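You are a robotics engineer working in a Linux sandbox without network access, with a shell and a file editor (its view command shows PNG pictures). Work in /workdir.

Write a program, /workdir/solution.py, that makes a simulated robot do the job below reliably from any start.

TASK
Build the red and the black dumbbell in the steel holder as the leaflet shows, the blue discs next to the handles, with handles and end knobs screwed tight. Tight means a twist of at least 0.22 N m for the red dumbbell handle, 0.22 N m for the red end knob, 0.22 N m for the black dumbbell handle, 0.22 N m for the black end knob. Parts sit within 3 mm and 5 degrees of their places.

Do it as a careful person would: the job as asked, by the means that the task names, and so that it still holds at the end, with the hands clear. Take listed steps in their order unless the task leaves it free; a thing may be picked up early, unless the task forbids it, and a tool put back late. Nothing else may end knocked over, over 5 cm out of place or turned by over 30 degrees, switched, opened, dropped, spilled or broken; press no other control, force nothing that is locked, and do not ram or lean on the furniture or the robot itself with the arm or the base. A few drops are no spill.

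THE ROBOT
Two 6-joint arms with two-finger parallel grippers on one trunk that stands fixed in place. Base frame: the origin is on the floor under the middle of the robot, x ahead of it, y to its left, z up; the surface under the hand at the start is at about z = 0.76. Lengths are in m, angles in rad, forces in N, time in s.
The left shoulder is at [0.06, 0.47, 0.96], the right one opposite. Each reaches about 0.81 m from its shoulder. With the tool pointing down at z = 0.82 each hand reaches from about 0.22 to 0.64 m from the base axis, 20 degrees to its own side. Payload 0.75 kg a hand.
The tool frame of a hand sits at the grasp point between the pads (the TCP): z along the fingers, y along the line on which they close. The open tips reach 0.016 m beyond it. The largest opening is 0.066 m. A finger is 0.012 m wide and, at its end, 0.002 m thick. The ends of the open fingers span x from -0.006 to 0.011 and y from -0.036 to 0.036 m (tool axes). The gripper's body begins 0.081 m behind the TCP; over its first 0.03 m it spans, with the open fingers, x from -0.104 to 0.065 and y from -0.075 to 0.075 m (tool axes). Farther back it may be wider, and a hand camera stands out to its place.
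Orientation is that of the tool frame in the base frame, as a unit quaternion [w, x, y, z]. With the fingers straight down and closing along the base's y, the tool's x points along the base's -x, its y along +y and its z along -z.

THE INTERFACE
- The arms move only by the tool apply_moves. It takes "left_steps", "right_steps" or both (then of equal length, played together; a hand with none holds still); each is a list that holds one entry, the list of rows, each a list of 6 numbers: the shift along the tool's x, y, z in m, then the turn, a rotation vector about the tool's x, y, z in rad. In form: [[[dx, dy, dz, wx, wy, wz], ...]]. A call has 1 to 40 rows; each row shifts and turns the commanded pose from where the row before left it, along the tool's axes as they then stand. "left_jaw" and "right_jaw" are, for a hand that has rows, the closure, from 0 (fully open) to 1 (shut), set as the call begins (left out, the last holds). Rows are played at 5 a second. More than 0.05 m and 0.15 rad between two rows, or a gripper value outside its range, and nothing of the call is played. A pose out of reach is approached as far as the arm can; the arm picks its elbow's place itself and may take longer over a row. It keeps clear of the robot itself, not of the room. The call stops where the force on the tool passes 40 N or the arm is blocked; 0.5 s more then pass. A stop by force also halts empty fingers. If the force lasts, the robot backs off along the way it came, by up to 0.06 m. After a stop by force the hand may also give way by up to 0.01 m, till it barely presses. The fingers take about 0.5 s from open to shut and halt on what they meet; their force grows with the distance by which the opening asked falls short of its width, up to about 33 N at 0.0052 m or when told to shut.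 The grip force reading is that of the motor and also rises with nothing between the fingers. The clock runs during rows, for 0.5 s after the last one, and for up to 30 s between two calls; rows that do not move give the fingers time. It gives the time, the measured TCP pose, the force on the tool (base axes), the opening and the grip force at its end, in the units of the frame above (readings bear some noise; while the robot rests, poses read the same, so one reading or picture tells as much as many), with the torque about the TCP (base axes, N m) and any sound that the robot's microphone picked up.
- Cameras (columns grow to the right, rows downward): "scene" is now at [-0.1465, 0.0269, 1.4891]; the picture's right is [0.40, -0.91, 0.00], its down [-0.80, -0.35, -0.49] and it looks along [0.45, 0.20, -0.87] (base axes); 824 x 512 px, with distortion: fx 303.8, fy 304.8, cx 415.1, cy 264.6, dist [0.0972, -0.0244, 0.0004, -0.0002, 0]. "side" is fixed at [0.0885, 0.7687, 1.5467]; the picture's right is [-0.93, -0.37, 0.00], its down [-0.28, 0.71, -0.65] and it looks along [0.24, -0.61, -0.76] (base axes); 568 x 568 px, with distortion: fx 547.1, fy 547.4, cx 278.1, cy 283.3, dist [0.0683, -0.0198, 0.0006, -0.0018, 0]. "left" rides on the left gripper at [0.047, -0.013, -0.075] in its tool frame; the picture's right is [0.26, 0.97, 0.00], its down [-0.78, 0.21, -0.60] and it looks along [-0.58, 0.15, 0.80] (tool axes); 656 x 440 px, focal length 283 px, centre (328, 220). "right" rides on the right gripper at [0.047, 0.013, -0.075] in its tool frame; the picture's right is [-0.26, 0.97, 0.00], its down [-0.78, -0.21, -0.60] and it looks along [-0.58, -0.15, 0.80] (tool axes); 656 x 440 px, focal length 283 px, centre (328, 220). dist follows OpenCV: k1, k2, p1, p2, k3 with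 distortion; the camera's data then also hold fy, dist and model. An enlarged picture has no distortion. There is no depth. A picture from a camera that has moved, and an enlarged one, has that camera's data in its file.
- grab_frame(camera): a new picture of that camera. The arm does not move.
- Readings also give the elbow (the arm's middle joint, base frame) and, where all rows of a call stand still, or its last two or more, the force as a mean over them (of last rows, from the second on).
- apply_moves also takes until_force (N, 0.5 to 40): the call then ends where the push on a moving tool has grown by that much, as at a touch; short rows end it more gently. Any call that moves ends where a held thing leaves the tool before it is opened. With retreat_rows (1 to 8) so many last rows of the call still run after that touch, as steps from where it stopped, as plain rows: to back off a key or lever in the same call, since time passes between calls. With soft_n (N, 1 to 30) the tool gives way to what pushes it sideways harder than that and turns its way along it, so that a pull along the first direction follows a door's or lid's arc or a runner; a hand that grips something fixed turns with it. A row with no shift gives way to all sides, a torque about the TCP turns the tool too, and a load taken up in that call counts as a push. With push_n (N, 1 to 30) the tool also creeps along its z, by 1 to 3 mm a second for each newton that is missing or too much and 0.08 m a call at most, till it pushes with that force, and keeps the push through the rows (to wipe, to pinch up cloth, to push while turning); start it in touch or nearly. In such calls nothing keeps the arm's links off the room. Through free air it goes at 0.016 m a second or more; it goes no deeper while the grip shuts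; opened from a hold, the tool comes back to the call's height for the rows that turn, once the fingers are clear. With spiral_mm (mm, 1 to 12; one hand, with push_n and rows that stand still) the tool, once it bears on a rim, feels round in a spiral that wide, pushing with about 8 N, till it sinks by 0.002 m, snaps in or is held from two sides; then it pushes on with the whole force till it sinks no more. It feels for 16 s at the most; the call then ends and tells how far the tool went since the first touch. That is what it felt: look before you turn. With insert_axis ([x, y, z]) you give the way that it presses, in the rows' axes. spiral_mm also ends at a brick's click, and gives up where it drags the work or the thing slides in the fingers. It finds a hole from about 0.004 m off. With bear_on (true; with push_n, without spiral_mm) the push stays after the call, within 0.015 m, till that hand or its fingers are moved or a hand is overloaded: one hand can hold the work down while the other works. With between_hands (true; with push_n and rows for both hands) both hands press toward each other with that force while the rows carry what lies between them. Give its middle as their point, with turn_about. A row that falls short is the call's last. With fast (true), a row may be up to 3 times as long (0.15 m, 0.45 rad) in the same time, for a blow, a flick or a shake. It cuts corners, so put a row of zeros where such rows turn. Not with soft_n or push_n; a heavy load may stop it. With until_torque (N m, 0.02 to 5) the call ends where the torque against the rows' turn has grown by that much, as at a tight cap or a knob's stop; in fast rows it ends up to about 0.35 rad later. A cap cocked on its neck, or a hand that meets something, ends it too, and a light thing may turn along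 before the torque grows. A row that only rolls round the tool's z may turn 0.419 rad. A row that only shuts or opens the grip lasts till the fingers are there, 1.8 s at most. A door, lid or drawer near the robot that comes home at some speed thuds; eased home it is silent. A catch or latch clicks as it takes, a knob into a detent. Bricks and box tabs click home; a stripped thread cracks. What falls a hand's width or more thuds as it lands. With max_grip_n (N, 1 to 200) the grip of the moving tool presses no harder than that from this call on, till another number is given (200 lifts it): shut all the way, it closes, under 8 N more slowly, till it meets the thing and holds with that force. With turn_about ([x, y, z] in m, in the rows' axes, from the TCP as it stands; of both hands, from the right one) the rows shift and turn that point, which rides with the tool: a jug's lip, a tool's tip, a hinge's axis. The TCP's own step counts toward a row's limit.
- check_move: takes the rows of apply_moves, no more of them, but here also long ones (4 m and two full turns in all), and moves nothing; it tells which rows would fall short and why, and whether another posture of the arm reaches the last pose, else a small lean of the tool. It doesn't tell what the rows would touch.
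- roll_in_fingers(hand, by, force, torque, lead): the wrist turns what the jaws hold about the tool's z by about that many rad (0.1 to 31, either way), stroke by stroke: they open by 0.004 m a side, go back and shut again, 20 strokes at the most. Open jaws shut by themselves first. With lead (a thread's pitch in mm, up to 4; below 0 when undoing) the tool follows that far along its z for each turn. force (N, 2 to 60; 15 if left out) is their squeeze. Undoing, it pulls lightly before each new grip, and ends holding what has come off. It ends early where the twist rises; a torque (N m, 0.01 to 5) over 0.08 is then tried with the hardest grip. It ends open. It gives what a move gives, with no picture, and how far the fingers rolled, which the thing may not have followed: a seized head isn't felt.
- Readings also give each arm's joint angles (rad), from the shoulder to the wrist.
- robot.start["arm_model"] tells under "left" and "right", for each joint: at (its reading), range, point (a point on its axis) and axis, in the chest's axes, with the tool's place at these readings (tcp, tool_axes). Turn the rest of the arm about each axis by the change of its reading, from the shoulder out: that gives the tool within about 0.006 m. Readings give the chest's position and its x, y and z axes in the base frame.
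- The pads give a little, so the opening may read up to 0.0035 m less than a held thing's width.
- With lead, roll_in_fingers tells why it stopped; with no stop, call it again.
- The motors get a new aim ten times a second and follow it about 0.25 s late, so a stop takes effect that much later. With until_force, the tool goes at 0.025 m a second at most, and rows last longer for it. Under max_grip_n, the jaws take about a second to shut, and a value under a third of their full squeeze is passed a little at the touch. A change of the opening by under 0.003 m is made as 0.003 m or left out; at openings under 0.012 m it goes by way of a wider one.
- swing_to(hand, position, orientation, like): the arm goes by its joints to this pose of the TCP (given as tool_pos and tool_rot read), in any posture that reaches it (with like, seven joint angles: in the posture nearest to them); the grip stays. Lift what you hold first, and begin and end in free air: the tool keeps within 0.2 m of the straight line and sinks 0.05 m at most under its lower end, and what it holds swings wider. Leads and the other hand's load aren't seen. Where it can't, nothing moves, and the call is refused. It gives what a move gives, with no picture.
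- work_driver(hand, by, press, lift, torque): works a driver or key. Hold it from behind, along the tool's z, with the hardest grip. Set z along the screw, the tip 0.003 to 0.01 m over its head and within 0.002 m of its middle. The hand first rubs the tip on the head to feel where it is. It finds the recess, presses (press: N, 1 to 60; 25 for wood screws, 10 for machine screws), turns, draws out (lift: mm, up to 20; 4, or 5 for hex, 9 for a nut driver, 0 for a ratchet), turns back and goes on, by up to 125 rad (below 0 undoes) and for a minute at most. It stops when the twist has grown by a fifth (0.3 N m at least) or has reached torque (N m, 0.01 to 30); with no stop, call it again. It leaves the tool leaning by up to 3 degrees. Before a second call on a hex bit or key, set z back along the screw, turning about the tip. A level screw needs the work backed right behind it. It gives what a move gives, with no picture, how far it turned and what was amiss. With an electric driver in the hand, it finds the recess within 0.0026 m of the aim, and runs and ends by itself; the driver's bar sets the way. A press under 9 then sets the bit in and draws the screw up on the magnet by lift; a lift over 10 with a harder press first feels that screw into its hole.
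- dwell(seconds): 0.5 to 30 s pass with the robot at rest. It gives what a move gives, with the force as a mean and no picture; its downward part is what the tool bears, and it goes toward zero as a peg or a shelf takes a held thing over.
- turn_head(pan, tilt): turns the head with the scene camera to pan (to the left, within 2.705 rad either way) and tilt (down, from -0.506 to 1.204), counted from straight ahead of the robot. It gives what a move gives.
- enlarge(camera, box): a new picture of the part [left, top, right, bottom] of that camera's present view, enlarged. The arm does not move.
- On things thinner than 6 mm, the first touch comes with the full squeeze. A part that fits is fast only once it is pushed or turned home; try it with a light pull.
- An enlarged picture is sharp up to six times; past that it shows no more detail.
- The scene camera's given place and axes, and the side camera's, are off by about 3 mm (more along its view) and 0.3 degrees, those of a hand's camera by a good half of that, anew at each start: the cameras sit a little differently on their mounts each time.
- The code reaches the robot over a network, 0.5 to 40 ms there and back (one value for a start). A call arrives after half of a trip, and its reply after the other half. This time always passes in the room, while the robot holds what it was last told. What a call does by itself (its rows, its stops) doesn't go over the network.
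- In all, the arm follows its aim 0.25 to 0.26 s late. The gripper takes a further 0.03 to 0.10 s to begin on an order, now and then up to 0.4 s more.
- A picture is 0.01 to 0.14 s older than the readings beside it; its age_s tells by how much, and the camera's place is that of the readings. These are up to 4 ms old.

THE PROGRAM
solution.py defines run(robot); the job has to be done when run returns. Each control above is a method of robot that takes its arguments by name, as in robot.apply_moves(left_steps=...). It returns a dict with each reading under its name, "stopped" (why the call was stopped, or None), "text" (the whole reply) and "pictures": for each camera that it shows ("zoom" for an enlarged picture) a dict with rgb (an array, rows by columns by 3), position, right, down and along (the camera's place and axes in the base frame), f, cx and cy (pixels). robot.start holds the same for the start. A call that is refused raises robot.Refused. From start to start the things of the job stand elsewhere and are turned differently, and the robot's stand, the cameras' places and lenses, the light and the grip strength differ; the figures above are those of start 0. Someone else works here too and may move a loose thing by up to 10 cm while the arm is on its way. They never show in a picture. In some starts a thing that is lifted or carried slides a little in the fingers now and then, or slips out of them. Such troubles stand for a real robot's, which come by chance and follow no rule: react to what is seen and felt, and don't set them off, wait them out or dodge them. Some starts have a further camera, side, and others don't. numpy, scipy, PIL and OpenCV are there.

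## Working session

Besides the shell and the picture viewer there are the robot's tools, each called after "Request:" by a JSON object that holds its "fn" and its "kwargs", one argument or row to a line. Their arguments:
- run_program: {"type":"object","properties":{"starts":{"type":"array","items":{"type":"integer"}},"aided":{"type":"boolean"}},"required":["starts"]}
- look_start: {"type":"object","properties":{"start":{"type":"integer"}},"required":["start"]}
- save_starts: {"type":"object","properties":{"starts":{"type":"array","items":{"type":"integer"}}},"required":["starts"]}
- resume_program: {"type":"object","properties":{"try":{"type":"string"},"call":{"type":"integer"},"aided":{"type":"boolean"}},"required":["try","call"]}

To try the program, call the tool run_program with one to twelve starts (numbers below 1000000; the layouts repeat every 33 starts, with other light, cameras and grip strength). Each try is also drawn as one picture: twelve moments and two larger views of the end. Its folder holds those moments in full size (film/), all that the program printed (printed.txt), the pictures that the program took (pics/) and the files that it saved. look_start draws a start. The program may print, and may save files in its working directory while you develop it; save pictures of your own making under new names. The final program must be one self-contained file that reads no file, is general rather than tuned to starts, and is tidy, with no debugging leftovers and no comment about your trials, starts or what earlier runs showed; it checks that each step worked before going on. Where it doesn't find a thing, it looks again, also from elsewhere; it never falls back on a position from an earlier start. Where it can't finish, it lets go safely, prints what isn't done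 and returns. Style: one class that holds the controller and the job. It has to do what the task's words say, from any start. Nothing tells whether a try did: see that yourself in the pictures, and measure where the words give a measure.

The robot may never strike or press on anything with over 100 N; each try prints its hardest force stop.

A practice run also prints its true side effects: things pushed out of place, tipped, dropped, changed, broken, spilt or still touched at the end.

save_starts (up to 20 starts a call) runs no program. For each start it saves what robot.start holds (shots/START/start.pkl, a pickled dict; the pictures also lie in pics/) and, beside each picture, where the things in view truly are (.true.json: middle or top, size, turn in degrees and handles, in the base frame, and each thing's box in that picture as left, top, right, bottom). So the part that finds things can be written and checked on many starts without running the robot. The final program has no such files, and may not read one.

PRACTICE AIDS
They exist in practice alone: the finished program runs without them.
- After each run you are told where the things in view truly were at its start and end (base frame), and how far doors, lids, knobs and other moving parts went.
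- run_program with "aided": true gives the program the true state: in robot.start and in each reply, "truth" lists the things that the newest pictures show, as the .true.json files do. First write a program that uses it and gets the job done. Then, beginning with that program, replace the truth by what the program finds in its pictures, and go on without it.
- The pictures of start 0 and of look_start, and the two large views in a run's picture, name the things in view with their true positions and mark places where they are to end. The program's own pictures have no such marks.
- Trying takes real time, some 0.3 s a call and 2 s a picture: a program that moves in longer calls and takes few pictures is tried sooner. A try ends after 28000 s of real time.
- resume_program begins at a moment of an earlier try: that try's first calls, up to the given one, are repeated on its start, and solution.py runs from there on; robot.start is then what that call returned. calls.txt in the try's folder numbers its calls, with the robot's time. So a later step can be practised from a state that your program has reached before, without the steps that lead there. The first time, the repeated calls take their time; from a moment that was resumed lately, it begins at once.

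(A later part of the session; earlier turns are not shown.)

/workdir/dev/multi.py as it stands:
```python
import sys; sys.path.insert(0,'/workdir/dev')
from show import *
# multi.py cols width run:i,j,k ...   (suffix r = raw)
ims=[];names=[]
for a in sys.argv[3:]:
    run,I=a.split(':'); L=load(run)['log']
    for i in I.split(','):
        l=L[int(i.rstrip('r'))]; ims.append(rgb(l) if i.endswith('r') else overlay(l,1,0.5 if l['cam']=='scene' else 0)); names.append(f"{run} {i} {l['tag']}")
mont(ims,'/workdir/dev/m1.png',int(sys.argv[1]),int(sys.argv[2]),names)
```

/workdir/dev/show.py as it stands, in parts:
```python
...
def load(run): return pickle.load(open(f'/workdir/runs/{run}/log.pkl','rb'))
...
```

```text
truly, at the start (base frame, m): steel dumbbell holder middle [0.451, 0.169, 0.77], turned 165.0 degrees; red dumbbell end middle [0.495, 0.485, 0.809], turned -90.0 degrees; small weight disc middle [0.335, 0.573, 0.771], turned -90.0 degrees; middle weight disc middle [0.415, -0.065, 0.773], turned -90.0 degrees; large weight disc middle [0.415, 0.397, 0.774], turned -90.0 degrees; large weight disc middle [0.335, 0.023, 0.774], turned -90.0 degrees; middle weight disc middle [0.335, -0.153, 0.773], turned -90.0 degrees; small weight disc middle [0.335, 0.485, 0.771], turned -90.0 degrees; black dumbbell end middle [0.495, -0.065, 0.809], turned -90.0 degrees; small weight disc middle [0.415, -0.153, 0.771], turned -90.0 degrees; middle weight disc middle [0.415, 0.485, 0.773], turned -90.0 degrees; large weight disc middle [0.335, 0.397, 0.774], turned -90.0 degrees; large weight disc middle [0.335, -0.065, 0.774], turned -90.0 degrees; middle weight disc middle [0.415, 0.573, 0.773], turned -90.0 degrees; small weight disc middle [0.415, 0.023, 0.771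], turned -90.0 degrees; red dumbbell handle middle [0.495, 0.573, 0.86], turned -90.0 degrees
truly, at the end (base frame, m): steel dumbbell holder middle [0.451, 0.169, 0.77], turned 164.0 degrees; red dumbbell end middle [0.395, 0.185, 0.817], turned -18.0 degrees; small weight disc middle [0.396, 0.185, 0.801], turned -153.0 degrees; middle weight disc middle [0.508, 0.154, 1.0], turned -67.0 degrees; large weight disc middle [0.396, 0.185, 0.837], turned -121.0 degrees; large weight disc middle [0.507, 0.154, 0.981], turned -69.0 degrees; middle weight disc middle [0.507, 0.154, 0.818], turned -78.0 degrees; small weight disc middle [0.395, 0.185, 1.016], turned -133.0 degrees; black dumbbell end middle [0.507, 0.154, 0.817], turned -18.0 degrees; small weight disc middle [0.507, 0.154, 1.016], turned -51.0 degrees; middle weight disc middle [0.395, 0.185, 0.818], turned -104.0 degrees; large weight disc middle [0.395, 0.185, 0.981], turned -116.0 degrees; large weight disc middle [0.507, 0.154, 0.837], turned -80.0 degrees; middle weight disc middle [0.395, 0.185, 1.0], turned -146.0 degrees; small weight disc middle [0.507, 0.154, 0.801], turned -75.0 degrees; red dumbbell handle middle [0.395, 0.185, 0.943], turned -159.0 degrees
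] err None tilt 0 None p 123
     align 4 [ 0.27  0.41 -2.06] [ 0.12 -0.03  0.02]
     plumb -21 lag 5.2 [-0.2  -0.05]
     plumb -8 lag 8.5 [ 1.05 -1.33]
     plumb -11 lag 6.5 [-0.76  1.12]
     plumb 35 lag 0.1 [-0.03 -0.38]
    gap 0.0415
    hold True 0.89 [ 5.42  0.14 18.03] d [-0.39  0.13 -0.51] [ 0.03  0.1  -0.  ] err None tilt 0.2 None p 124
    tip 0.80 [ 0.42 -0.09  0.  ] p 125
    hold True 0.84 [ 5.4   0.15 18.08] d [-0.02  0.01  0.05] [ 0.11 -0.14  0.  ] err None tilt 0.9 None p 126
     align 2 [ 0.4  -0.04 -0.78] [-0.27  0.25  0.37]
     plumb -11 lag 4.3 [-0.32  0.15]
     plumb 39 lag 4.8 [ 0.8 -0.4]
    locate black knob True 0.84 moved [ 0.49 -0.31 -0.17] err None tilt 0 None p 127
     align 3 [-1.18 -0.05 -2.4 ] [0.27 0.16 0.32]
     align 1 [ 0.34  0.75 -1.01] [ 0.03  0.32 -0.24]
     align 1 [ 0.52  0.12 -1.22] [ 0.29 -0.05  0.21]
     align 3 [ 0.25  0.54 -1.18] [ 0.08  0.03 -0.07]
     align 1 [-0.19  0.36  0.58] [0.06 0.25 0.34]
     align 1 [ 0.18 -0.29  0.44] [-0.21 -0.09 -0.15]
     align 1 [-0.2  -0.19 -1.14] [ 0.08  0.07 -0.23]
     align 1 [0.28 0.3  0.87] [ 0.09 -0.16 -0.06]
     align 1 [-0.65 -0.13  1.9 ] [-0.27  0.06  0.12]
     align 3 [ 0.09 -0.28 -0.77] [0.06 0.01 0.14]
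     align 3 [-0.12 -0.87  1.65] [-0.39 -0.04  0.05]
     align 4 [ 0.5   0.14 -1.39] [0.02 0.1  0.41]
     align 1 [-0.67 -0.36 -0.18] [-0.18  0.23  0.  ]
     align 1 [-0.17  0.4   0.78] [ 0.16 -0.05 -0.18]
     align 1 [ 0.55 -0.4  -1.82] [ 0.03 -0.12  0.2 ]
     align 5 [ 0.68  0.1  -2.57] [ 0.12  0.17 -0.14]
     align 2 [-0.03  1.   -0.85] [0.26 0.16 0.26]
     align 1 [ 0.68  0.27 -0.83] [ 0.1  -0.36  0.09]
     align 3 [-0.7  -0.18 -2.23] [0.09 0.37 0.13]
Trouble: the left hand did not get hold of the black knob.
   let_go 940 p 128
   review holder moved [0. 0. 0.] p 128
#945 t=2316 17 black knob
    locate black knob True 0.80 moved [ 0.43 -0.21  0.18] err None tilt 0 None p 129
     align 3 [ 0.19 -0.25 -2.77] [ 0.38  0.22 -0.27]
   >> 955 ['stopped in row 3 (left hand): the torque grew by the amount asked; the commanded pose is now the measured one']
     align 1 [ 0.44 -0.21  0.68] [ 0.18 -0.35  0.76]
   >> 960 ['stopped in row 3 (left hand): the torque grew by the amount asked; the commanded pose is now the measured one']
     plumb 35 lag 0.4 [-0.82  0.53]
    locate black knob True 0.81 moved [ 0.16 -0.38 -0.02] err None tilt 0 None p 130
Both dumbbells are built, with handles and knobs tight.
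   let_go 964 p 131
END 966 cpu 67 [9, 9]

start 28: the program ran to its end; ended at 2188 s after 896 calls; force stops 0; side effects: none; picture: runs/030_start28/film.png
truly, at the start (base frame, m): steel dumbbell holder middle [0.403, 0.257, 0.77], turned 171.0 degrees; red dumbbell end middle [0.494, 0.502, 0.809], turned -92.0 degrees; small weight disc middle [0.337, 0.596, 0.771], turned -92.0 degrees; middle weight disc middle [0.415, -0.065, 0.773], turned -90.0 degrees; large weight disc middle [0.411, 0.417, 0.774], turned -92.0 degrees; large weight disc middle [0.335, 0.023, 0.774], turned -90.0 degrees; middle weight disc middle [0.335, -0.153, 0.773], turned -90.0 degrees; small weight disc middle [0.334, 0.508, 0.771], turned -92.0 degrees; black dumbbell end middle [0.503, -0.052, 0.809], turned 59.0 degrees; small weight disc middle [0.415, -0.153, 0.771], turned -90.0 degrees; middle weight disc middle [0.414, 0.505, 0.773], turned -92.0 degrees; large weight disc middle [0.331, 0.42, 0.774], turned -92.0 degrees; large weight disc middle [0.335, -0.065, 0.774], turned -90.0 degrees; middle weight disc middle [0.417, 0.593, 0.773], turned -92.0 degrees; small weight disc middle [0.415, 0.023, 0.771], turned -90.0 degrees; red dumbbell handle middle [0.497, 0.59, 0.86], turned -92.0 degrees
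truly, at the end (base frame, m): steel dumbbell holder middle [0.403, 0.257, 0.77], turned 171.0 degrees; red dumbbell end middle [0.346, 0.266, 0.817], turned -71.0 degrees; small weight disc middle [0.345, 0.266, 0.801], turned -155.0 degrees; middle weight disc middle [0.46, 0.249, 1.0], turned -46.0 degrees; large weight disc middle [0.346, 0.266, 0.837], turned -121.0 degrees; large weight disc middle [0.461, 0.248, 0.981], turned -61.0 degrees; middle weight disc middle [0.46, 0.249, 0.818], turned -53.0 degrees; small weight disc middle [0.345, 0.266, 1.016], turned -137.0 degrees; black dumbbell end middle [0.46, 0.249, 0.817], turned 109.0 degrees; small weight disc middle [0.461, 0.248, 1.016], turned -41.0 degrees; middle weight disc middle [0.346, 0.266, 0.818], turned -107.0 degrees; large weight disc middle [0.346, 0.266, 0.981], turned -117.0 degrees; large weight disc middle [0.461, 0.249, 0.837], turned -79.0 degrees; middle weight disc middle [0.345, 0.266, 1.0], turned -148.0 degrees; small weight disc middle [0.46, 0.249, 0.801], turned -82.0 degrees; red dumbbell handle middle [0.346, 0.266, 0.943], turned -160.0 degrees
   align 4 [-0.37 -0.79  0.43] [0.26 0.16 0.08]
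     align 1 [ 0.24  0.29 -0.14] [-0.08 -0.17  0.28]
     align 3 [ 0.34  0.27 -0.75] [-0.17  0.14 -0.48]
     align 1 [-0.56 -0.32 -0.31] [0.05 0.03 0.4 ]
     align 1 [0.24 0.18 2.15] [ 0.04  0.02 -0.03]
     align 1 [ 0.14  0.27 -0.8 ] [0.3  0.   0.22]
   >> 789 ['stopped in row 26 (left hand): the torque grew by the amount asked; the commanded pose is now the measured one']
     align 1 [-0.15  0.47 -0.32] [ 0.15 -0.16  0.87]
   >> 794 ['stopped in row 5 (left hand): the torque grew by the amount asked; the commanded pose is now the measured one']
     plumb 46 lag -0.0 [-0.27  0.11]
    locate red knob True 0.88 moved [ 0.02 -0.14  0.07] err None tilt 0 None p 123
#798 t=1894 17 black knob
   pick left black knob lean 14 roll 46 cost 1.8
    locate black knob True 0.84 moved [-0.22 -0.69 -0.04] err None tilt 0 None p 124
     align 4 [ 0.35  0.19 -3.03] [-0.08 -0.18 -0.12]
     plumb -20 lag 7.1 [ 1.32 -0.62]
     plumb -10 lag 7.5 [ 0.1  -0.11]
     plumb -10 lag 8.3 [ 0.3  -0.11]
     plumb 36 lag -1.9 [-2.42  0.91]
    gap 0.0415
    hold True 0.89 [ 6.37  0.07 18.84] d [-0.33 -0.01 -0.15] [ 0.07 -0.36 -0.  ] err None tilt 0.9 None p 125
    tip 0.74 [0.05 0.21 0.  ] p 126
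    hold True 0.83 [ 6.36  0.07 18.85] d [-0.   -0.01  0.01] [ 0.04 -0.04 -0.  ] err None tilt 1.9 None p 127
     align 2 [0.03 0.12 1.13] [-0.12 -0.12 -0.02]
     plumb -13 lag 4.3 [ 1.04 -0.3 ]
     plumb 37 lag -2.5 [-1.94  0.95]
    locate black knob True 0.87 moved [-0.08  0.08  0.37] err None tilt 0 None p 128
     align 2 [-0.27 -0.54  0.96] [ 0.04  0.19 -0.25]
     align 1 [0.53 0.45 0.13] [ 0.   -0.26  0.4 ]
     align 1 [-0.37 -0.46 -0.79] [ 0.01 -0.    0.02]
     align 2 [-0.47 -0.36  1.38] [-0.25  0.01  0.25]
     align 2 [ 0.24 -0.18 -2.56] [-0.14  0.21  0.3 ]
     align 2 [-0.06 -0.08 -1.32] [ 0.26 -0.01  0.31]
     align 2 [ 0.25 -0.29 -2.04] [0.01 0.25 0.16]
     align 1 [-0.16  0.9   1.01] [-0.09  0.05  0.51]
   >> 884 ['stopped in row 26 (left hand): the torque grew by the amount asked; the commanded pose is now the measured one']
     align 2 [ 0.24 -0.48  1.09] [0.21 0.06 0.98]
   >> 890 ['stopped in row 3 (left hand): the torque grew by the amount asked; the commanded pose is now the measured one']
     plumb 44 lag 0.1 [ 0.35 -0.16]
    locate black knob True 0.90 moved [0.04 0.06 0.48] err None tilt 0 None p 129
Both dumbbells are built, with handles and knobs tight.
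   let_go 894 p 130
END 896 cpu 68 [9, 9]

start 29: the program ran to its end; ended at 2317 s after 941 calls; force stops 0; side effects: none; picture: runs/030_start29/film.png
truly, at the start (base frame, m): steel dumbbell holder middle [0.349, -0.149, 0.77], turned 65.0 degrees; red dumbbell end middle [0.445, 0.135, 0.809], turned -90.0 degrees; small weight disc middle [0.285, 0.223, 0.771], turned -90.0 degrees; middle weight disc middle [0.364, -0.431, 0.773], turned -91.0 degrees; large weight disc middle [0.365, 0.047, 0.774], turned -90.0 degrees; large weight disc middle [0.286, -0.341, 0.774], turned -91.0 degrees; middle weight disc middle [0.282, -0.517, 0.773], turned -91.0 degrees; small weight disc middle [0.285, 0.135, 0.771], turned -90.0 degrees; black dumbbell end middle [0.462, -0.42, 0.809], turned -167.0 degrees; small weight disc middle [0.362, -0.519, 0.771], turned -91.0 degrees; middle weight disc middle [0.365, 0.135, 0.773], turned -90.0 degrees; large weight disc middle [0.285, 0.047, 0.774], turned -90.0 degrees; large weight disc middle [0.284, -0.429, 0.774], turned -91.0 degrees; middle weight disc middle [0.365, 0.223, 0.773], turned -90.0 degrees; small weight disc middle [0.366, -0.343, 0.771], turned -91.0 degrees; red dumbbell handle middle [0.445, 0.223, 0.86], turned -90.0 degrees
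truly, at the end (base frame, m): steel dumbbell holder middle [0.349, -0.149, 0.77], turned 65.0 degrees; red dumbbell end middle [0.373, -0.096, 0.817], turned -58.0 degrees; small weight disc middle [0.374, -0.096, 0.801], turned -89.0 degrees; middle weight disc middle [0.325, -0.202, 1.0], turned -54.0 degrees; large weight disc middle [0.374, -0.096, 0.837], turned -87.0 degrees; large weight disc middle [0.325, -0.202, 0.981], turned -61.0 degrees; middle weight disc middle [0.325, -0.202, 0.818], turned -34.0 degrees; small weight disc middle [0.373, -0.096, 1.016], turned -14.0 degrees; black dumbbell end middle [0.325, -0.202, 0.817], turned -118.0 degrees; small weight disc middle [0.325, -0.202, 1.016], turned -36.0 degrees; middle weight disc middle [0.373, -0.096, 0.818], turned -94.0 degrees; large weight disc middle [0.373, -0.097, 0.981], turned -105.0 degrees; large weight disc middle [0.325, -0.202, 0.837], turned -58.0 degrees; middle weight disc middle [0.373, -0.097, 1.0], turned -152.0 degrees; small weight disc middle [0.325, -0.202, 0.801], turned -70.0 degrees; red dumbbell handle middle [0.373, -0.096, 0.943], turned -149.0 degrees
0.27] [0.14 0.12 0.68]
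     align 1 [0.67 0.31 1.32] [-0.06 -0.16 -0.13]
     align 1 [-0.53 -0.5   1.76] [ 0.18 -0.11  0.27]
     align 3 [ 0.17 -0.01 -2.34] [-0.21  0.05 -0.04]
     align 4 [ 0.17 -0.    1.91] [ 0.01  0.08 -0.41]
     align 3 [-0.53 -0.13 -2.44] [ 0.02  0.08 -0.08]
   >> 837 ['stopped in row 26 (right hand): the torque grew by the amount asked; the commanded pose is now the measured one']
     align 1 [ 0.07  0.28 -1.05] [-0.03  0.22  0.84]
   >> 842 ['stopped in row 4 (right hand): the torque grew by the amount asked; the commanded pose is now the measured one']
     plumb 47 lag 1.8 [-0.62 -0.43]
    locate red knob True 0.87 moved [0.79 1.02 1.06] err None tilt 0 None p 129
#846 t=2023 17 black knob
   pick right black knob lean 0 roll -18 cost 0.0
    locate black knob True 0.83 moved [-0.85 -0.17  0.38] err None tilt 0 None p 130
     align 1 [-0.32  0.3  -1.07] [ 0.07 -0.03  0.45]
     plumb -22 lag -0.1 [-0.44 -0.38]
     plumb 35 lag -3.5 [ 0.11 -0.27]
    gap 0.0416
    hold True 0.88 [ 0.77 -0.05 18.52] d [ 0.1  -0.06 -0.26] [ 0.11 -0.13  0.  ] err None tilt 0.9 None p 131
    tip 0.78 [-0.05 -0.51  0.  ] p 132
    hold True 0.85 [ 0.75 -0.03 18.52] d [-0.02  0.02  0.  ] [-0.1  -0.02  0.  ] err None tilt 1.2 None p 133
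     align 3 [-0.47  0.26 -1.51] [ 0.19  0.01 -0.22]
     plumb -10 lag 4.5 [0.8  0.09]
     plumb 38 lag -0.5 [-0.64 -0.48]
    locate black knob True 0.89 moved [ 0.2  -0.29  0.24] err None tilt 0 None p 134
     align 1 [-0.19 -0.38  1.72] [ 0.22 -0.28  0.17]
     align 1 [ 0.11  0.21 -0.25] [ 0.09 -0.11 -0.23]
     align 1 [-0.29 -0.29 -0.36] [-0.16  0.09  0.14]
     align 1 [-0.19  0.21  0.65] [ 0.22 -0.21  0.01]
     align 4 [-0.39  0.1   1.04] [ 0.08  0.   -0.01]
     align 2 [-0.58  0.49 -1.44] [-0.33  0.41  0.01]
     align 1 [ 0.71 -0.2   0.34] [ 0.11 -0.22  0.01]
     align 1 [-0.48  0.18 -0.27] [-0.05  0.11  0.28]
   >> 927 ['stopped in row 26 (right hand): the torque grew by the amount asked; the commanded pose is now the measured one']
     align 2 [-0.28 -0.01 -1.1 ] [0.1  0.09 0.72]
   >> 933 ['stopped in row 4 (right hand): the torque grew by the amount asked; the commanded pose is now the measured one']
     plumb 47 lag -0.8 [-1.34 -1.06]
    locate black knob False 0.89 moved [0. 0. 0.] err None tilt 0 None p 135
    locate black knob True 0.73 moved [ 0.31 -0.22 -5.23] err None tilt 0 None p 136
Both dumbbells are built, with handles and knobs tight.
   let_go 939 p 137
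END 941 cpu 68 [9, 9]

start 31: the program ran to its end; ended at 3 s after 3 calls; force stops 0; side effects: none; picture: runs/030_start31/film.png
truly, at the start (base frame, m): steel dumbbell holder middle [0.412, 0.189, 0.77], turned 168.0 degrees; red dumbbell end middle [0.494, 0.499, 0.809], turned -90.0 degrees; small weight disc middle [0.334, 0.588, 0.771], turned -90.0 degrees; middle weight disc middle [0.415, -0.065, 0.773], turned -90.0 degrees; large weight disc middle [0.414, 0.411, 0.774], turned -90.0 degrees; large weight disc middle [0.335, 0.023, 0.774], turned -90.0 degrees; middle weight disc middle [0.335, -0.153, 0.773], turned -90.0 degrees; small weight disc middle [0.334, 0.5, 0.771], turned -90.0 degrees; black dumbbell end middle [0.495, -0.065, 0.809], turned -90.0 degrees; small weight disc middle [0.415, -0.153, 0.771], turned -90.0 degrees; middle weight disc middle [0.414, 0.499, 0.773], turned -90.0 degrees; large weight disc middle [0.334, 0.412, 0.774], turned -90.0 degrees; large weight disc middle [0.335, -0.065, 0.774], turned -90.0 degrees; middle weight disc middle [0.414, 0.587, 0.773], turned -90.0 degrees; small weight disc middle [0.415, 0.023, 0.771], turned -90.0 degrees; red dumbbell handle middle [0.494, 0.587, 0.86], turned -90.0 degrees
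truly, at the end (base frame, m): steel dumbbell holder middle [0.412, 0.189, 0.77], turned 168.0 degrees; red dumbbell end middle [0.494, 0.499, 0.809], turned -90.0 degrees; small weight disc middle [0.334, 0.588, 0.771], turned -90.0 degrees; middle weight disc middle [0.415, -0.065, 0.773], turned -90.0 degrees; large weight disc middle [0.414, 0.411, 0.774], turned -90.0 degrees; large weight disc middle [0.335, 0.023, 0.774], turned -90.0 degrees; middle weight disc middle [0.335, -0.153, 0.773], turned -90.0 degrees; small weight disc middle [0.334, 0.5, 0.771], turned -90.0 degrees; black dumbbell end middle [0.495, -0.065, 0.809], turned -90.0 degrees; small weight disc middle [0.415, -0.153, 0.771], turned -90.0 degrees; middle weight disc middle [0.414, 0.499, 0.773], turned -90.0 degrees; large weight disc middle [0.334, 0.412, 0.774], turned -90.0 degrees; large weight disc middle [0.335, -0.065, 0.774], turned -90.0 degrees; middle weight disc middle [0.414, 0.587, 0.773], turned -90.0 degrees; small weight disc middle [0.415, 0.023, 0.771], turned -90.0 degrees; red dumbbell handle middle [0.494, 0.587, 0.86], turned -90.0 degrees
Giving up: the right arm cannot reach [0.35 0.01 0.97].
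Not done on the red dumbbell: end, yellow, green, blue, handle, blue, green, yellow, knob
Not done on the black dumbbell: end, yellow, green, blue, handle, blue, green, yellow, knob
   let_go 2 p 0
   let_go 2 p 0
   let_go 2 p 0
END 3 cpu 1 [0, 0]

start 12: the program ran to its end; ended at 2400 s after 979 calls; force stops 0; side effects: none; picture: runs/030_start12/film.png
truly, at the start (base frame, m): steel dumbbell holder middle [0.341, 0.093, 0.77], turned 160.0 degrees; red dumbbell end middle [0.442, 0.41, 0.809], turned -94.0 degrees; small weight disc middle [0.288, 0.508, 0.771], turned -94.0 degrees; middle weight disc middle [0.365, -0.165, 0.773], turned -90.0 degrees; large weight disc middle [0.356, 0.327, 0.774], turned -94.0 degrees; large weight disc middle [0.285, -0.077, 0.774], turned -90.0 degrees; middle weight disc middle [0.285, -0.253, 0.773], turned -90.0 degrees; small weight disc middle [0.282, 0.42, 0.771], turned -94.0 degrees; black dumbbell end middle [0.445, -0.165, 0.809], turned -90.0 degrees; small weight disc middle [0.365, -0.253, 0.771], turned -90.0 degrees; middle weight disc middle [0.362, 0.415, 0.773], turned -94.0 degrees; large weight disc middle [0.277, 0.333, 0.774], turned -94.0 degrees; large weight disc middle [0.285, -0.165, 0.774], turned -90.0 degrees; middle weight disc middle [0.368, 0.503, 0.773], turned -94.0 degrees; small weight disc middle [0.365, -0.077, 0.771], turned -90.0 degrees; red dumbbell handle middle [0.448, 0.498, 0.86], turned -94.0 degrees
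truly, at the end (base frame, m): steel dumbbell holder middle [0.341, 0.093, 0.77], turned 160.0 degrees; red dumbbell end middle [0.287, 0.112, 0.817], turned -83.0 degrees; small weight disc middle [0.287, 0.112, 0.801], turned -160.0 degrees; middle weight disc middle [0.396, 0.073, 1.0], turned -127.0 degrees; large weight disc middle [0.286, 0.112, 0.837], turned -130.0 degrees; large weight disc middle [0.396, 0.073, 0.981], turned -87.0 degrees; middle weight disc middle [0.395, 0.073, 0.818], turned -60.0 degrees; small weight disc middle [0.287, 0.112, 1.016], turned -140.0 degrees; black dumbbell end middle [0.396, 0.073, 0.817], turned -83.0 degrees; small weight disc middle [0.396, 0.073, 1.016], turned -130.0 degrees; middle weight disc middle [0.287, 0.112, 0.818], turned -114.0 degrees; large weight disc middle [0.286, 0.113, 0.981], turned -120.0 degrees; large weight disc middle [0.395, 0.074, 0.837], turned -69.0 degrees; middle weight disc middle [0.287, 0.113, 1.0], turned -161.0 degrees; small weight disc middle [0.396, 0.073, 0.801], turned -83.0 degrees; red dumbbell handle middle [0.287, 0.112, 0.943], turned -173.0 degrees
2] [ 0.08 -0.06 -0.  ] err None tilt 1.0 None p 132
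     align 1 [-0.37 -0.51 -1.41] [0.11 0.17 0.15]
     plumb -12 lag 1.7 [0.3  0.34]
     plumb 39 lag -6.5 [-0.79 -2.15]
   set_down black knob [313.18 -73.41 764.  ]
   pick left black knob lean 14 roll 47 cost 2.2
    locate black knob True 0.78 moved [-1.24 -2.41 -0.55] err None tilt 0 None p 133
     align 6 [ 0.66  0.23 -2.07] [ 0.01 -0.09 -0.04]
     plumb -21 lag 3.7 [ 0.66 -1.39]
     plumb -7 lag 3.7 [-0.2  0.3]
     plumb 36 lag -5.1 [-1.49  0.54]
    gap 0.0414
    hold True 0.87 [ 5.15  0.33 18.48] d [-0.27  0.24  0.27] [ 0.13  0.02 -0.  ] err None tilt 1.0 None p 134
    tip 0.73 [-0.16  0.    0.  ] p 135
    hold True 0.88 [ 5.18  0.33 18.46] d [ 0.03 -0.   -0.02] [-0.01  0.02  0.  ] err None tilt 2.0 None p 136
     align 2 [ 0.34  0.43 -0.28] [0.16 0.06 0.11]
     plumb -12 lag 3.8 [-0.46 -0.23]
     plumb 38 lag 5.4 [-1.19  0.66]
    locate black knob True 0.81 moved [ 0.03 -0.08 -0.21] err None tilt 0 None p 137
     align 2 [-0.73 -0.24 -0.07] [ 0.09 -0.25 -0.04]
     align 1 [-0.34  0.03  1.38] [-0.22  0.08  0.08]
     align 1 [0.16 0.35 1.41] [-0.07 -0.15 -0.2 ]
     align 2 [ 0.15 -0.28  0.38] [0.09 0.34 0.22]
     align 1 [-0.46  0.53  1.89] [-0.24 -0.15 -0.24]
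     align 3 [ 0.05 -0.35 -0.04] [ 0.04 -0.13  0.26]
     align 1 [0.14 0.43 1.68] [0.01 0.11 0.07]
     align 1 [0.53 0.24 0.02] [-0.06 -0.14  0.04]
     align 1 [-0.77  0.05  1.62] [-0.15 -0.15 -0.13]
     align 3 [ 0.91  0.43 -1.6 ] [ 0.14 -0.01  0.28]
     align 2 [-0.5   0.34 -1.4 ] [0.05 0.   0.05]
     align 4 [ 0.21  0.44 -0.24] [ 0.08 -0.11 -0.01]
     align 1 [0.11 0.02 0.49] [-0.07  0.1   0.03]
     align 2 [-0.31  0.05 -2.5 ] [ 0.21 -0.23  0.12]
     align 2 [ 0.28  0.02 -2.53] [ 0.15  0.24 -0.15]
     align 1 [0.3  0.14 0.9 ] [-0.04 -0.12 -0.07]
     align 2 [ 0.19 -0.06 -1.01] [ 0.13 -0.    0.38]
     align 2 [-0.3  -0.8   1.55] [-0.36  0.19 -0.28]
     align 2 [ 0.28 -0.54 -2.68] [ 0.19 -0.23  0.07]
   >> 965 ['stopped in row 4 (left hand): the torque grew by the amount asked; the commanded pose is now the measured one']
     align 4 [ 0.08  0.31 -2.53] [ 0.15  0.05 -0.21]
   >> 973 ['stopped in row 4 (left hand): the torque grew by the amount asked; the commanded pose is now the measured one']
     plumb 50 lag 1.7 [-0.52  0.96]
    locate black knob True 0.82 moved [-0.24 -0.23 -0.07] err None tilt 0 None p 138
Both dumbbells are built, with handles and knobs tight.
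   let_go 977 p 139
END 979 cpu 78 [9, 9]
```

```bash
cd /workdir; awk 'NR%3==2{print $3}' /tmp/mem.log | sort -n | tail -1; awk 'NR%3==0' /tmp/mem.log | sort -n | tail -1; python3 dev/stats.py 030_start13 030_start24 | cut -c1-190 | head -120
```

```text
2109
45
== 030_start13
#153 t=338 3 black yellow | plumb -12 lag 3.1 [-0.11 -0.09] | plumb -13 lag 12.9 [ 1.18 -1.  ]
#208 t=445 5 black green Trouble: the left hand did not get hold of the green disc of the black dumbbell.
       review holder moved [-39.   303.92  -0.55] p 53
#248 t=538 5 black green     inspect blue disc of the black dumbbell False 0.94 moved [0. 0. 0.] err [ 2.78 -4.37  0.  ] tilt 0 0 p 54
        inspect blue disc of the black dumbbell False 0.94 moved [0. 0. 0.] err [ 2.78 -4.37  0.  ] tilt 0 0 p 57
        inspect blue disc of the black dumbbell False 0.94 moved [0. 0. 0.] err [ 2.78 -4.37  0.  ] tilt 0 0 p 58
    tip 0.39 None p 66
    tip 0.30 None p 67
    tip 0.35 None p 68
    tip 0.33 None p 69
    Trouble: the top of the rod is not where it was.
       review holder moved [ -1.06 -63.97   0.  ] p 72
#310 t=659 5 black green     inspect black handle True 0.76 moved [-0.71  0.11  1.08] err None tilt 0 None p 73
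        inspect blue disc of the black dumbbell True 0.55 moved [-0.29 -0.93 -0.11] err [ 2.49 -5.3  -0.11] tilt 0 0 p 74
    tip 0.37 None p 77
    tip 0.50 [-9.08  5.47  0.  ] p 78
    tip 0.35 None p 79
    tip 0.40 None p 80
    Trouble: the top of the rod is not where it was.
       review holder moved [ 1.5  64.82  0.  ] p 83
#348 t=740 5 black green tip 0.39 None p 86
    tip 0.33 None p 87
    tip 0.45 [-0.49  5.18  0.  ] p 88
    locate green disc of the black dumbbell False 0.91 moved [0. 0. 0.] err None tilt 0 None p 90
    locate green disc of the black dumbbell False 0.91 moved [0. 0. 0.] err None tilt 0 None p 91
    Trouble: the green disc of the black dumbbell is not on its seat.
       review holder moved [0. 0. 0.] p 92
#387 t=810 5 black green locate green disc of the black dumbbell False 0.91 moved [0. 0. 0.] err None tilt 0 None p 93
    locate green disc of the black dumbbell False 0.91 moved [0. 0. 0.] err None tilt 0 None p 94
        inspect black handle True 0.30 moved [ 0.21 -0.08 -0.25] err None tilt 0 None p 95
        inspect yellow disc of the red dumbbell False 0.55 moved [0. 0. 0.] err [ 4.  -5.1  0.5] tilt 0 0 p 96
        inspect yellow disc of the red dumbbell True 0.61 moved [  59.49 -324.86   29.49] err [ 3.49 -4.95 -0.01] tilt 0 0 p 98
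        inspect green disc of the black dumbbell True 0.54 moved [-10.01  -5.68 -33.37] err [ 4.18 -4.7  -0.08] tilt 27 27 p 99
       stand_up green disc of the black dumbbell [334.03 452.18 776.13] [-0.1  -0.44  0.89]
    Trouble: there is no room to grip the green disc of the black dumbbell.
       review holder moved [0. 0. 0.] p 100
#409 t=863 5 black green     inspect black handle True 0.75 moved [-0.22 -0.15  0.64] err None tilt 0 None p 101
       stand_up green disc of the black dumbbell [334.03 452.18 776.13] [-0.1  -0.44  0.89]
    Trouble: there is no room to grip the green disc of the black dumbbell.
       review holder moved [  44.83 -321.08    0.  ] p 102
#415 t=877 5 black green     inspect black handle True 0.73 moved [ 0.27  0.16 -1.71] err None tilt 0 None p 103
       stand_up green disc of the black dumbbell [334.03 452.18 776.13] [-0.1  -0.44  0.89]
        inspect green disc of the black dumbbell True 0.95 moved [ 0.08 -1.48 -0.66] err [ 4.6  -3.59 -0.91] tilt 0 0 p 107
    tip 0.28 None p 110
    tip 0.33 None p 111
    tip 0.40 [-9.37 12.36  0.  ] p 112
    tip 0.77 [3.46 4.1  0.  ] p 113
    | align 2 [-0.08 -0.32  0.46] [-0.06 -0.13 | plumb -12 lag 7.2 [ 0.08 -1.19]
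    | plumb -12 lag 7.2 [ 0.08 -1.19] | plumb -10 lag 9.9 [ 1.26 -0.59]
    locate green disc of the black dumbbell True 0.90 moved [-5.81 16.3  -1.48] err [ 2.51 -5.34 -0.23] tilt 0 0 p 115
    locate green disc of the black dumbbell True 0.91 moved [-6.11 16.26 -1.65] err [ 2.21 -5.38 -0.4 ] tilt 0 0 p 116
    Trouble: the green disc of the black dumbbell is not on its seat.
    Giving up: the green disc of the black dumbbell is not on its seat.
    Not done on the red dumbbell: blue, handle, blue, green, yellow, knob
    Not done on the black dumbbell: green, blue, handle, blue, green, yellow, knob
    END 474 cpu 86 [3, 2]
== 030_start24
#49 t=118 0 red end | align 4 [-0.24  0.09 -0.76] [0.13 0.12 0 | plumb -15 lag 9.8 [ 4.09 -0.53]
    | plumb -15 lag 9.8 [ 4.09 -0.53] | plumb -13 lag 12.6 [ 1.85 -0.85]
    | plumb -13 lag 12.6 [ 1.85 -0.85] | plumb -16 lag 13.6 [ 0.67 -0.24]
    lift 1 later hold True 0.88 [ 6.  -0.5 -3.1] [0.6 4.4 5.1] p 27
    | align 1 [-0.23 -0.68 -0.74] [ 0.01 -0.02 | plumb -15 lag 9.8 [ 3.6  -1.95]
    | plumb -15 lag 9.8 [ 3.6  -1.95] | plumb -13 lag 12.3 [ 1.93 -1.07]
    | plumb -13 lag 12.3 [ 1.93 -1.07] | plumb -15 lag 14.2 [ 1.35 -0.48]
    lift 1 later hold True 0.88 [ 3.6  0.1 -2.8] [0.1 2.9 0.8] p 29
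    | align 4 [-0.73  0.15  0.05] [-0.01  0.12 | plumb -16 lag 9.7 [ 4.4  -2.88]
    | plumb -16 lag 9.7 [ 4.4  -2.88] | plumb -13 lag 12.4 [ 1.84 -0.58]
    | plumb -13 lag 12.4 [ 1.84 -0.58] | plumb -15 lag 14.6 [ 1.43 -0.85]
    lift 1 later hold True 0.91 [ 3.9  0.3 -2. ] [-0.3  3.5 -0.6] p 31
    | align 2 [ 0.54 -0.13  0.26] [ 0.01 -0.02 | plumb -16 lag 9.4 [ 3.39 -2.1 ]
    | plumb -16 lag 9.4 [ 3.39 -2.1 ] | plumb -12 lag 12.0 [ 2.02 -0.79]
    | plumb -12 lag 12.0 [ 2.02 -0.79] | plumb -15 lag 14.2 [ 1.61 -0.68]
    Trouble: the red end does not go into its socket.
    lift 1 later hold True 0.89 [ 3.4 -0.  -2.3] [0.2 3.3 0.5] p 32
       review holder moved [-21.06  10.11   1.56] p 34
#122 t=257 0 red end | align 3 [-0.09  0.74 -1.07] [ 0.18  0.04 | plumb -14 lag 9.8 [ 2.66 -1.54]
    | plumb -14 lag 9.8 [ 2.66 -1.54] | plumb -13 lag 12.6 [ 1.26 -0.33]
    | plumb -13 lag 12.6 [ 1.26 -0.33] | plumb -16 lag 13.3 [ 1.03 -0.87]
    lift 2 later hold True 0.90 [ 5.3  0.2 -3.2] [-0.2  3.7 -0.7] p 41
    | align 3 [ 0.08 -0.13 -0.34] [ 0.15 -0.01 | plumb -15 lag 9.7 [ 3.5  -2.12]
    | plumb -15 lag 9.7 [ 3.5  -2.12] | plumb -13 lag 12.3 [ 1.05 -0.66]
    | plumb -13 lag 12.3 [ 1.05 -0.66] | plumb -15 lag 12.1 [-0.27 -0.35]
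    lift 2 later hold True 0.84 [ 1.8 -0.1 -4.5] [ 0.1  0.6 -0.5] p 43
    | align 3 [ 0.31 -0.13 -1.49] [0.21 0.07 0 | plumb -14 lag 9.3 [ 1.74 -1.08]
    | plumb -14 lag 9.3 [ 1.74 -1.08] | plumb -12 lag 11.5 [ 1.56 -0.66]
    | plumb -12 lag 11.5 [ 1.56 -0.66] | plumb -14 lag 12.1 [ 0.44 -0.33]
    lift 2 later hold True 0.85 [ 2.7 -0.1 -4.2] [0.1 1.7 0.5] p 45
    | align 2 [-0.55 -0.25 -0.77] [0.05 0.19 0 | plumb -15 lag 9.1 [ 1.89 -2.57]
    | plumb -15 lag 9.1 [ 1.89 -2.57] | plumb -12 lag 11.1 [ 0.63 -0.35]
    | plumb -12 lag 11.1 [ 0.63 -0.35] | plumb -14 lag 11.3 [ 0.32 -0.59]
    locate red end True 0.81 moved [ 0.87 -2.95  6.56] err [ 0.73  2.41 -2.44] tilt 0 0 p 46
#185 t=376 1 black end | plumb -7 lag 5.7 [0.11 0.48] | plumb -9 lag 7.1 [0.2  0.19]
    | align 5 [ 0.35 -0.45 -0.64] [-0.09 -0.02 | plumb -15 lag 9.4 [ 1.22 -0.97]
    | plumb -15 lag 9.4 [ 1.22 -0.97] | plumb -12 lag 12.4 [ 0.3 -0.2]
    | plumb -12 lag 12.4 [ 0.3 -0.2] | plumb -15 lag 15.3 [ 1.16 -0.95]
    lift 4 later hold True 0.84 [ 3.  -0.6 -0.3] [ 0.4  2.3 -1.1] p 55
    | align 3 [ 0.88  0.47 -1.63] [-0.14  0.16 | plumb -14 lag 9.3 [ 1.62 -1.38]
    | plumb -14 lag 9.3 [ 1.62 -1.38] | plumb -12 lag 12.3 [ 0.58 -0.12]
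    | plumb -12 lag 12.3 [ 0.58 -0.12] | plumb -15 lag 15.4 [ 0.86 -1.45]
    lift 4 later hold True 0.82 [ 1.7  0.1 -0.5] [-0.1  1.3 -1.4] p 57
    | align 5 [-0.44 -0.15 -1.91] [-0.07  0.38 | plumb -14 lag 9.3 [ 1.39 -1.2 ]
    | plumb -14 lag 9.3 [ 1.39 -1.2 ] | plumb -12 lag 12.3 [ 0.   -0.12]
    | plumb -12 lag 12.3 [ 0.   -0.12] | plumb -15 lag 15.0 [ 1.16 -0.85]
       review holder moved [-10.58   5.94   0.3 ] p 59
    lift 4 later hold True 0.86 [-0.2  0.3 -0.3] [-0.4 -0.3 -2.6] p 61
#286 t=592 2 red yellow tip 0.64 [ 9.27 -4.63  0.  ] p 65
    tip 0.55 [ 3.32 -2.25  0.  ] p 66
    lift 5 later hold True 0.89 [0.4 0.  3.3] [0.  2.5 0. ] p 67
    | plumb -13 lag 1.6 [ 0.22 -0.61] | plumb -14 lag 9.2 [ 4.31 -1.96]
    | plumb -14 lag 9.2 [ 4.31 -1.96] | plumb -21 lag 11.2 [ 2.47 -1.73]
    locate yellow disc of the red dumbbell False 0.89 moved [0. 0. 0.] err None tilt 0 None p 68
    locate yellow disc of the red dumbbell False 0.89 moved [0. 0. 0.] err None tilt 0 None p 69
    Trouble: the yellow disc of the red dumbbell is not on its seat.
       review holder moved [0. 0. 0.] p 70
#326 t=667 2 red yellow locate yellow disc of the red dumbbell False 0.89 moved [0. 0. 0.] err None tilt 0 None p 71
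    locate yellow disc of the red dumbbell False 0.89 moved [0. 0. 0.] err None tilt 0 None p 72
        inspect yellow disc of the red dumbbell True 0.44 moved [ 35.79 -13.1  -16.48] err [ 0.73  2.3  -0.75] tilt 16 16 p 73
       stand_up yellow disc of the red dumbbell [362.92 160.21 778.02] [ 0.24 -0.12  0.96]
        inspect yellow disc of the red dumbbell True 0.85 moved [ 0.35 -0.19 -0.4 ] err [-0.07  2.43  0.1 ] tilt 0 0 p 77
```

```bash
cd /workdir; cat runs/030_start31/calls.txt | cut -c1-400; python3 - <<'E'
import pickle
st=pickle.load(open('shots/31/start.pkl','rb'))
for k in st:
    if k.startswith(('right_','left_')): print(k,st[k])
print(st['arm_model']['right']['range'])
E
```

```text
1 1.4 s apply_moves
2 3.3 s apply_moves
3 3.4 s enlarge
left_tool_pos [0.3288, 0.3872, 1.0196]
left_tool_rot [-0.009, 0.002, 1.0, 0.003]
left_ft_force [-0.2, -0.5, 0.6]
left_torque [0.0, 0.02, 0.01]
left_finger_gap 0.0659
left_grasp_force 0.1
left_joint angles [0.298, -0.234, 0.0, 1.96, 0.0, 1.435, 0.295]
left_elbow [0.0489, 0.4731, 1.2662]
right_tool_pos [0.3508, 0.0124, 0.9692]
right_tool_rot [-0.006, -0.003, 1.0, -0.01]
right_ft_force [0.0, -0.1, 0.9]
right_torque [-0.01, 0.01, 0.03]
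right_finger_gap 0.0659
right_grasp_force 0.0
right_joint angles [1.028, 0.983, 0.0, 0.276, 0.0, 1.906, 1.021]
right_elbow [0.2061, -0.2281, 1.077]
[[-3.05433, 3.05433], [-1.81514, 1.22173], [0.0, 0.0], [0.03491, 3.10669], [-3.05433, 3.05433], [-1.8326, 2.19911], [-3.05433, 3.05433]]
```

```bash
cd /workdir; python3 dev/multi.py 3 620 030_start24:0,24,26,28,34,40 030_start13:0,53,72; grep -n "^#208" -A22 runs/030_start13/printed.txt | cut -c1-170
```

```text
95:#208 t=445 5 black green
96-   pick right green disc of the black dumbbell lean 0 roll 0 cost 0.0
97-    locate green disc of the black dumbbell True 0.91 moved [-0.03  0.08  0.15] err [ 2.29 -4.48 -0.1 ] tilt 0 0 p 49
98-     align 4 [ 0.02 -0.25  0.87] [ 0.19 -0.11  0.08]
99-     plumb -20 lag -1.2 [ 0.   -0.16]
100-     plumb 35 lag -4.3 [-0.25 -0.31]
101-    gap 0.0536
102-    hold True 0.93 [ 0.75 -0.26 16.87] d [-0.23 -0.24  0.2 ] [-0.07  0.08 -0.  ] err [ 2.56 -4.05  0.54] tilt 0.8 1 p 50
103-    hold True 0.91 [ 0.86 -0.29 16.81] d [ 0.1  -0.03 -0.06] [ 0.02  0.11 -0.  ] err [ 2.47 -3.72 -0.22] tilt 0.5 1 p 51
104-     align 1 [-1.52 -0.14  0.64] [-0.21  0.17  0.13]
105-     plumb -14 lag 1.3 [0.64 1.28]
106-     plumb 36 lag -10.2 [-2.4  -4.16]
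107-   set_down green disc of the black dumbbell [336.8   19.62 784.  ]
108-   pick left green disc of the black dumbbell lean 0 roll 0 cost 0.0
109-    locate green disc of the black dumbbell True 0.94 moved [-0.07 -1.42 -0.52] err [ 2.73 -4.8  -0.77] tilt 0 0 p 52
110-     align 6 [-0.58  1.06  1.64] [0.07 0.25 0.42]
111-     plumb -21 lag 3.5 [ 1.64 -2.56]
112-     plumb -7 lag 1.0 [-0.7   1.21]
113-Trouble: the left hand did not get hold of the green disc of the black dumbbell.
114-   let_go 243 p 53
115-   review holder moved [-39.   303.92  -0.55] p 53
116-#248 t=538 5 black green
117-    inspect blue disc of the black dumbbell False 0.94 moved [0. 0. 0.] err [ 2.78 -4.37  0.  ] tilt 0 0 p 54
```

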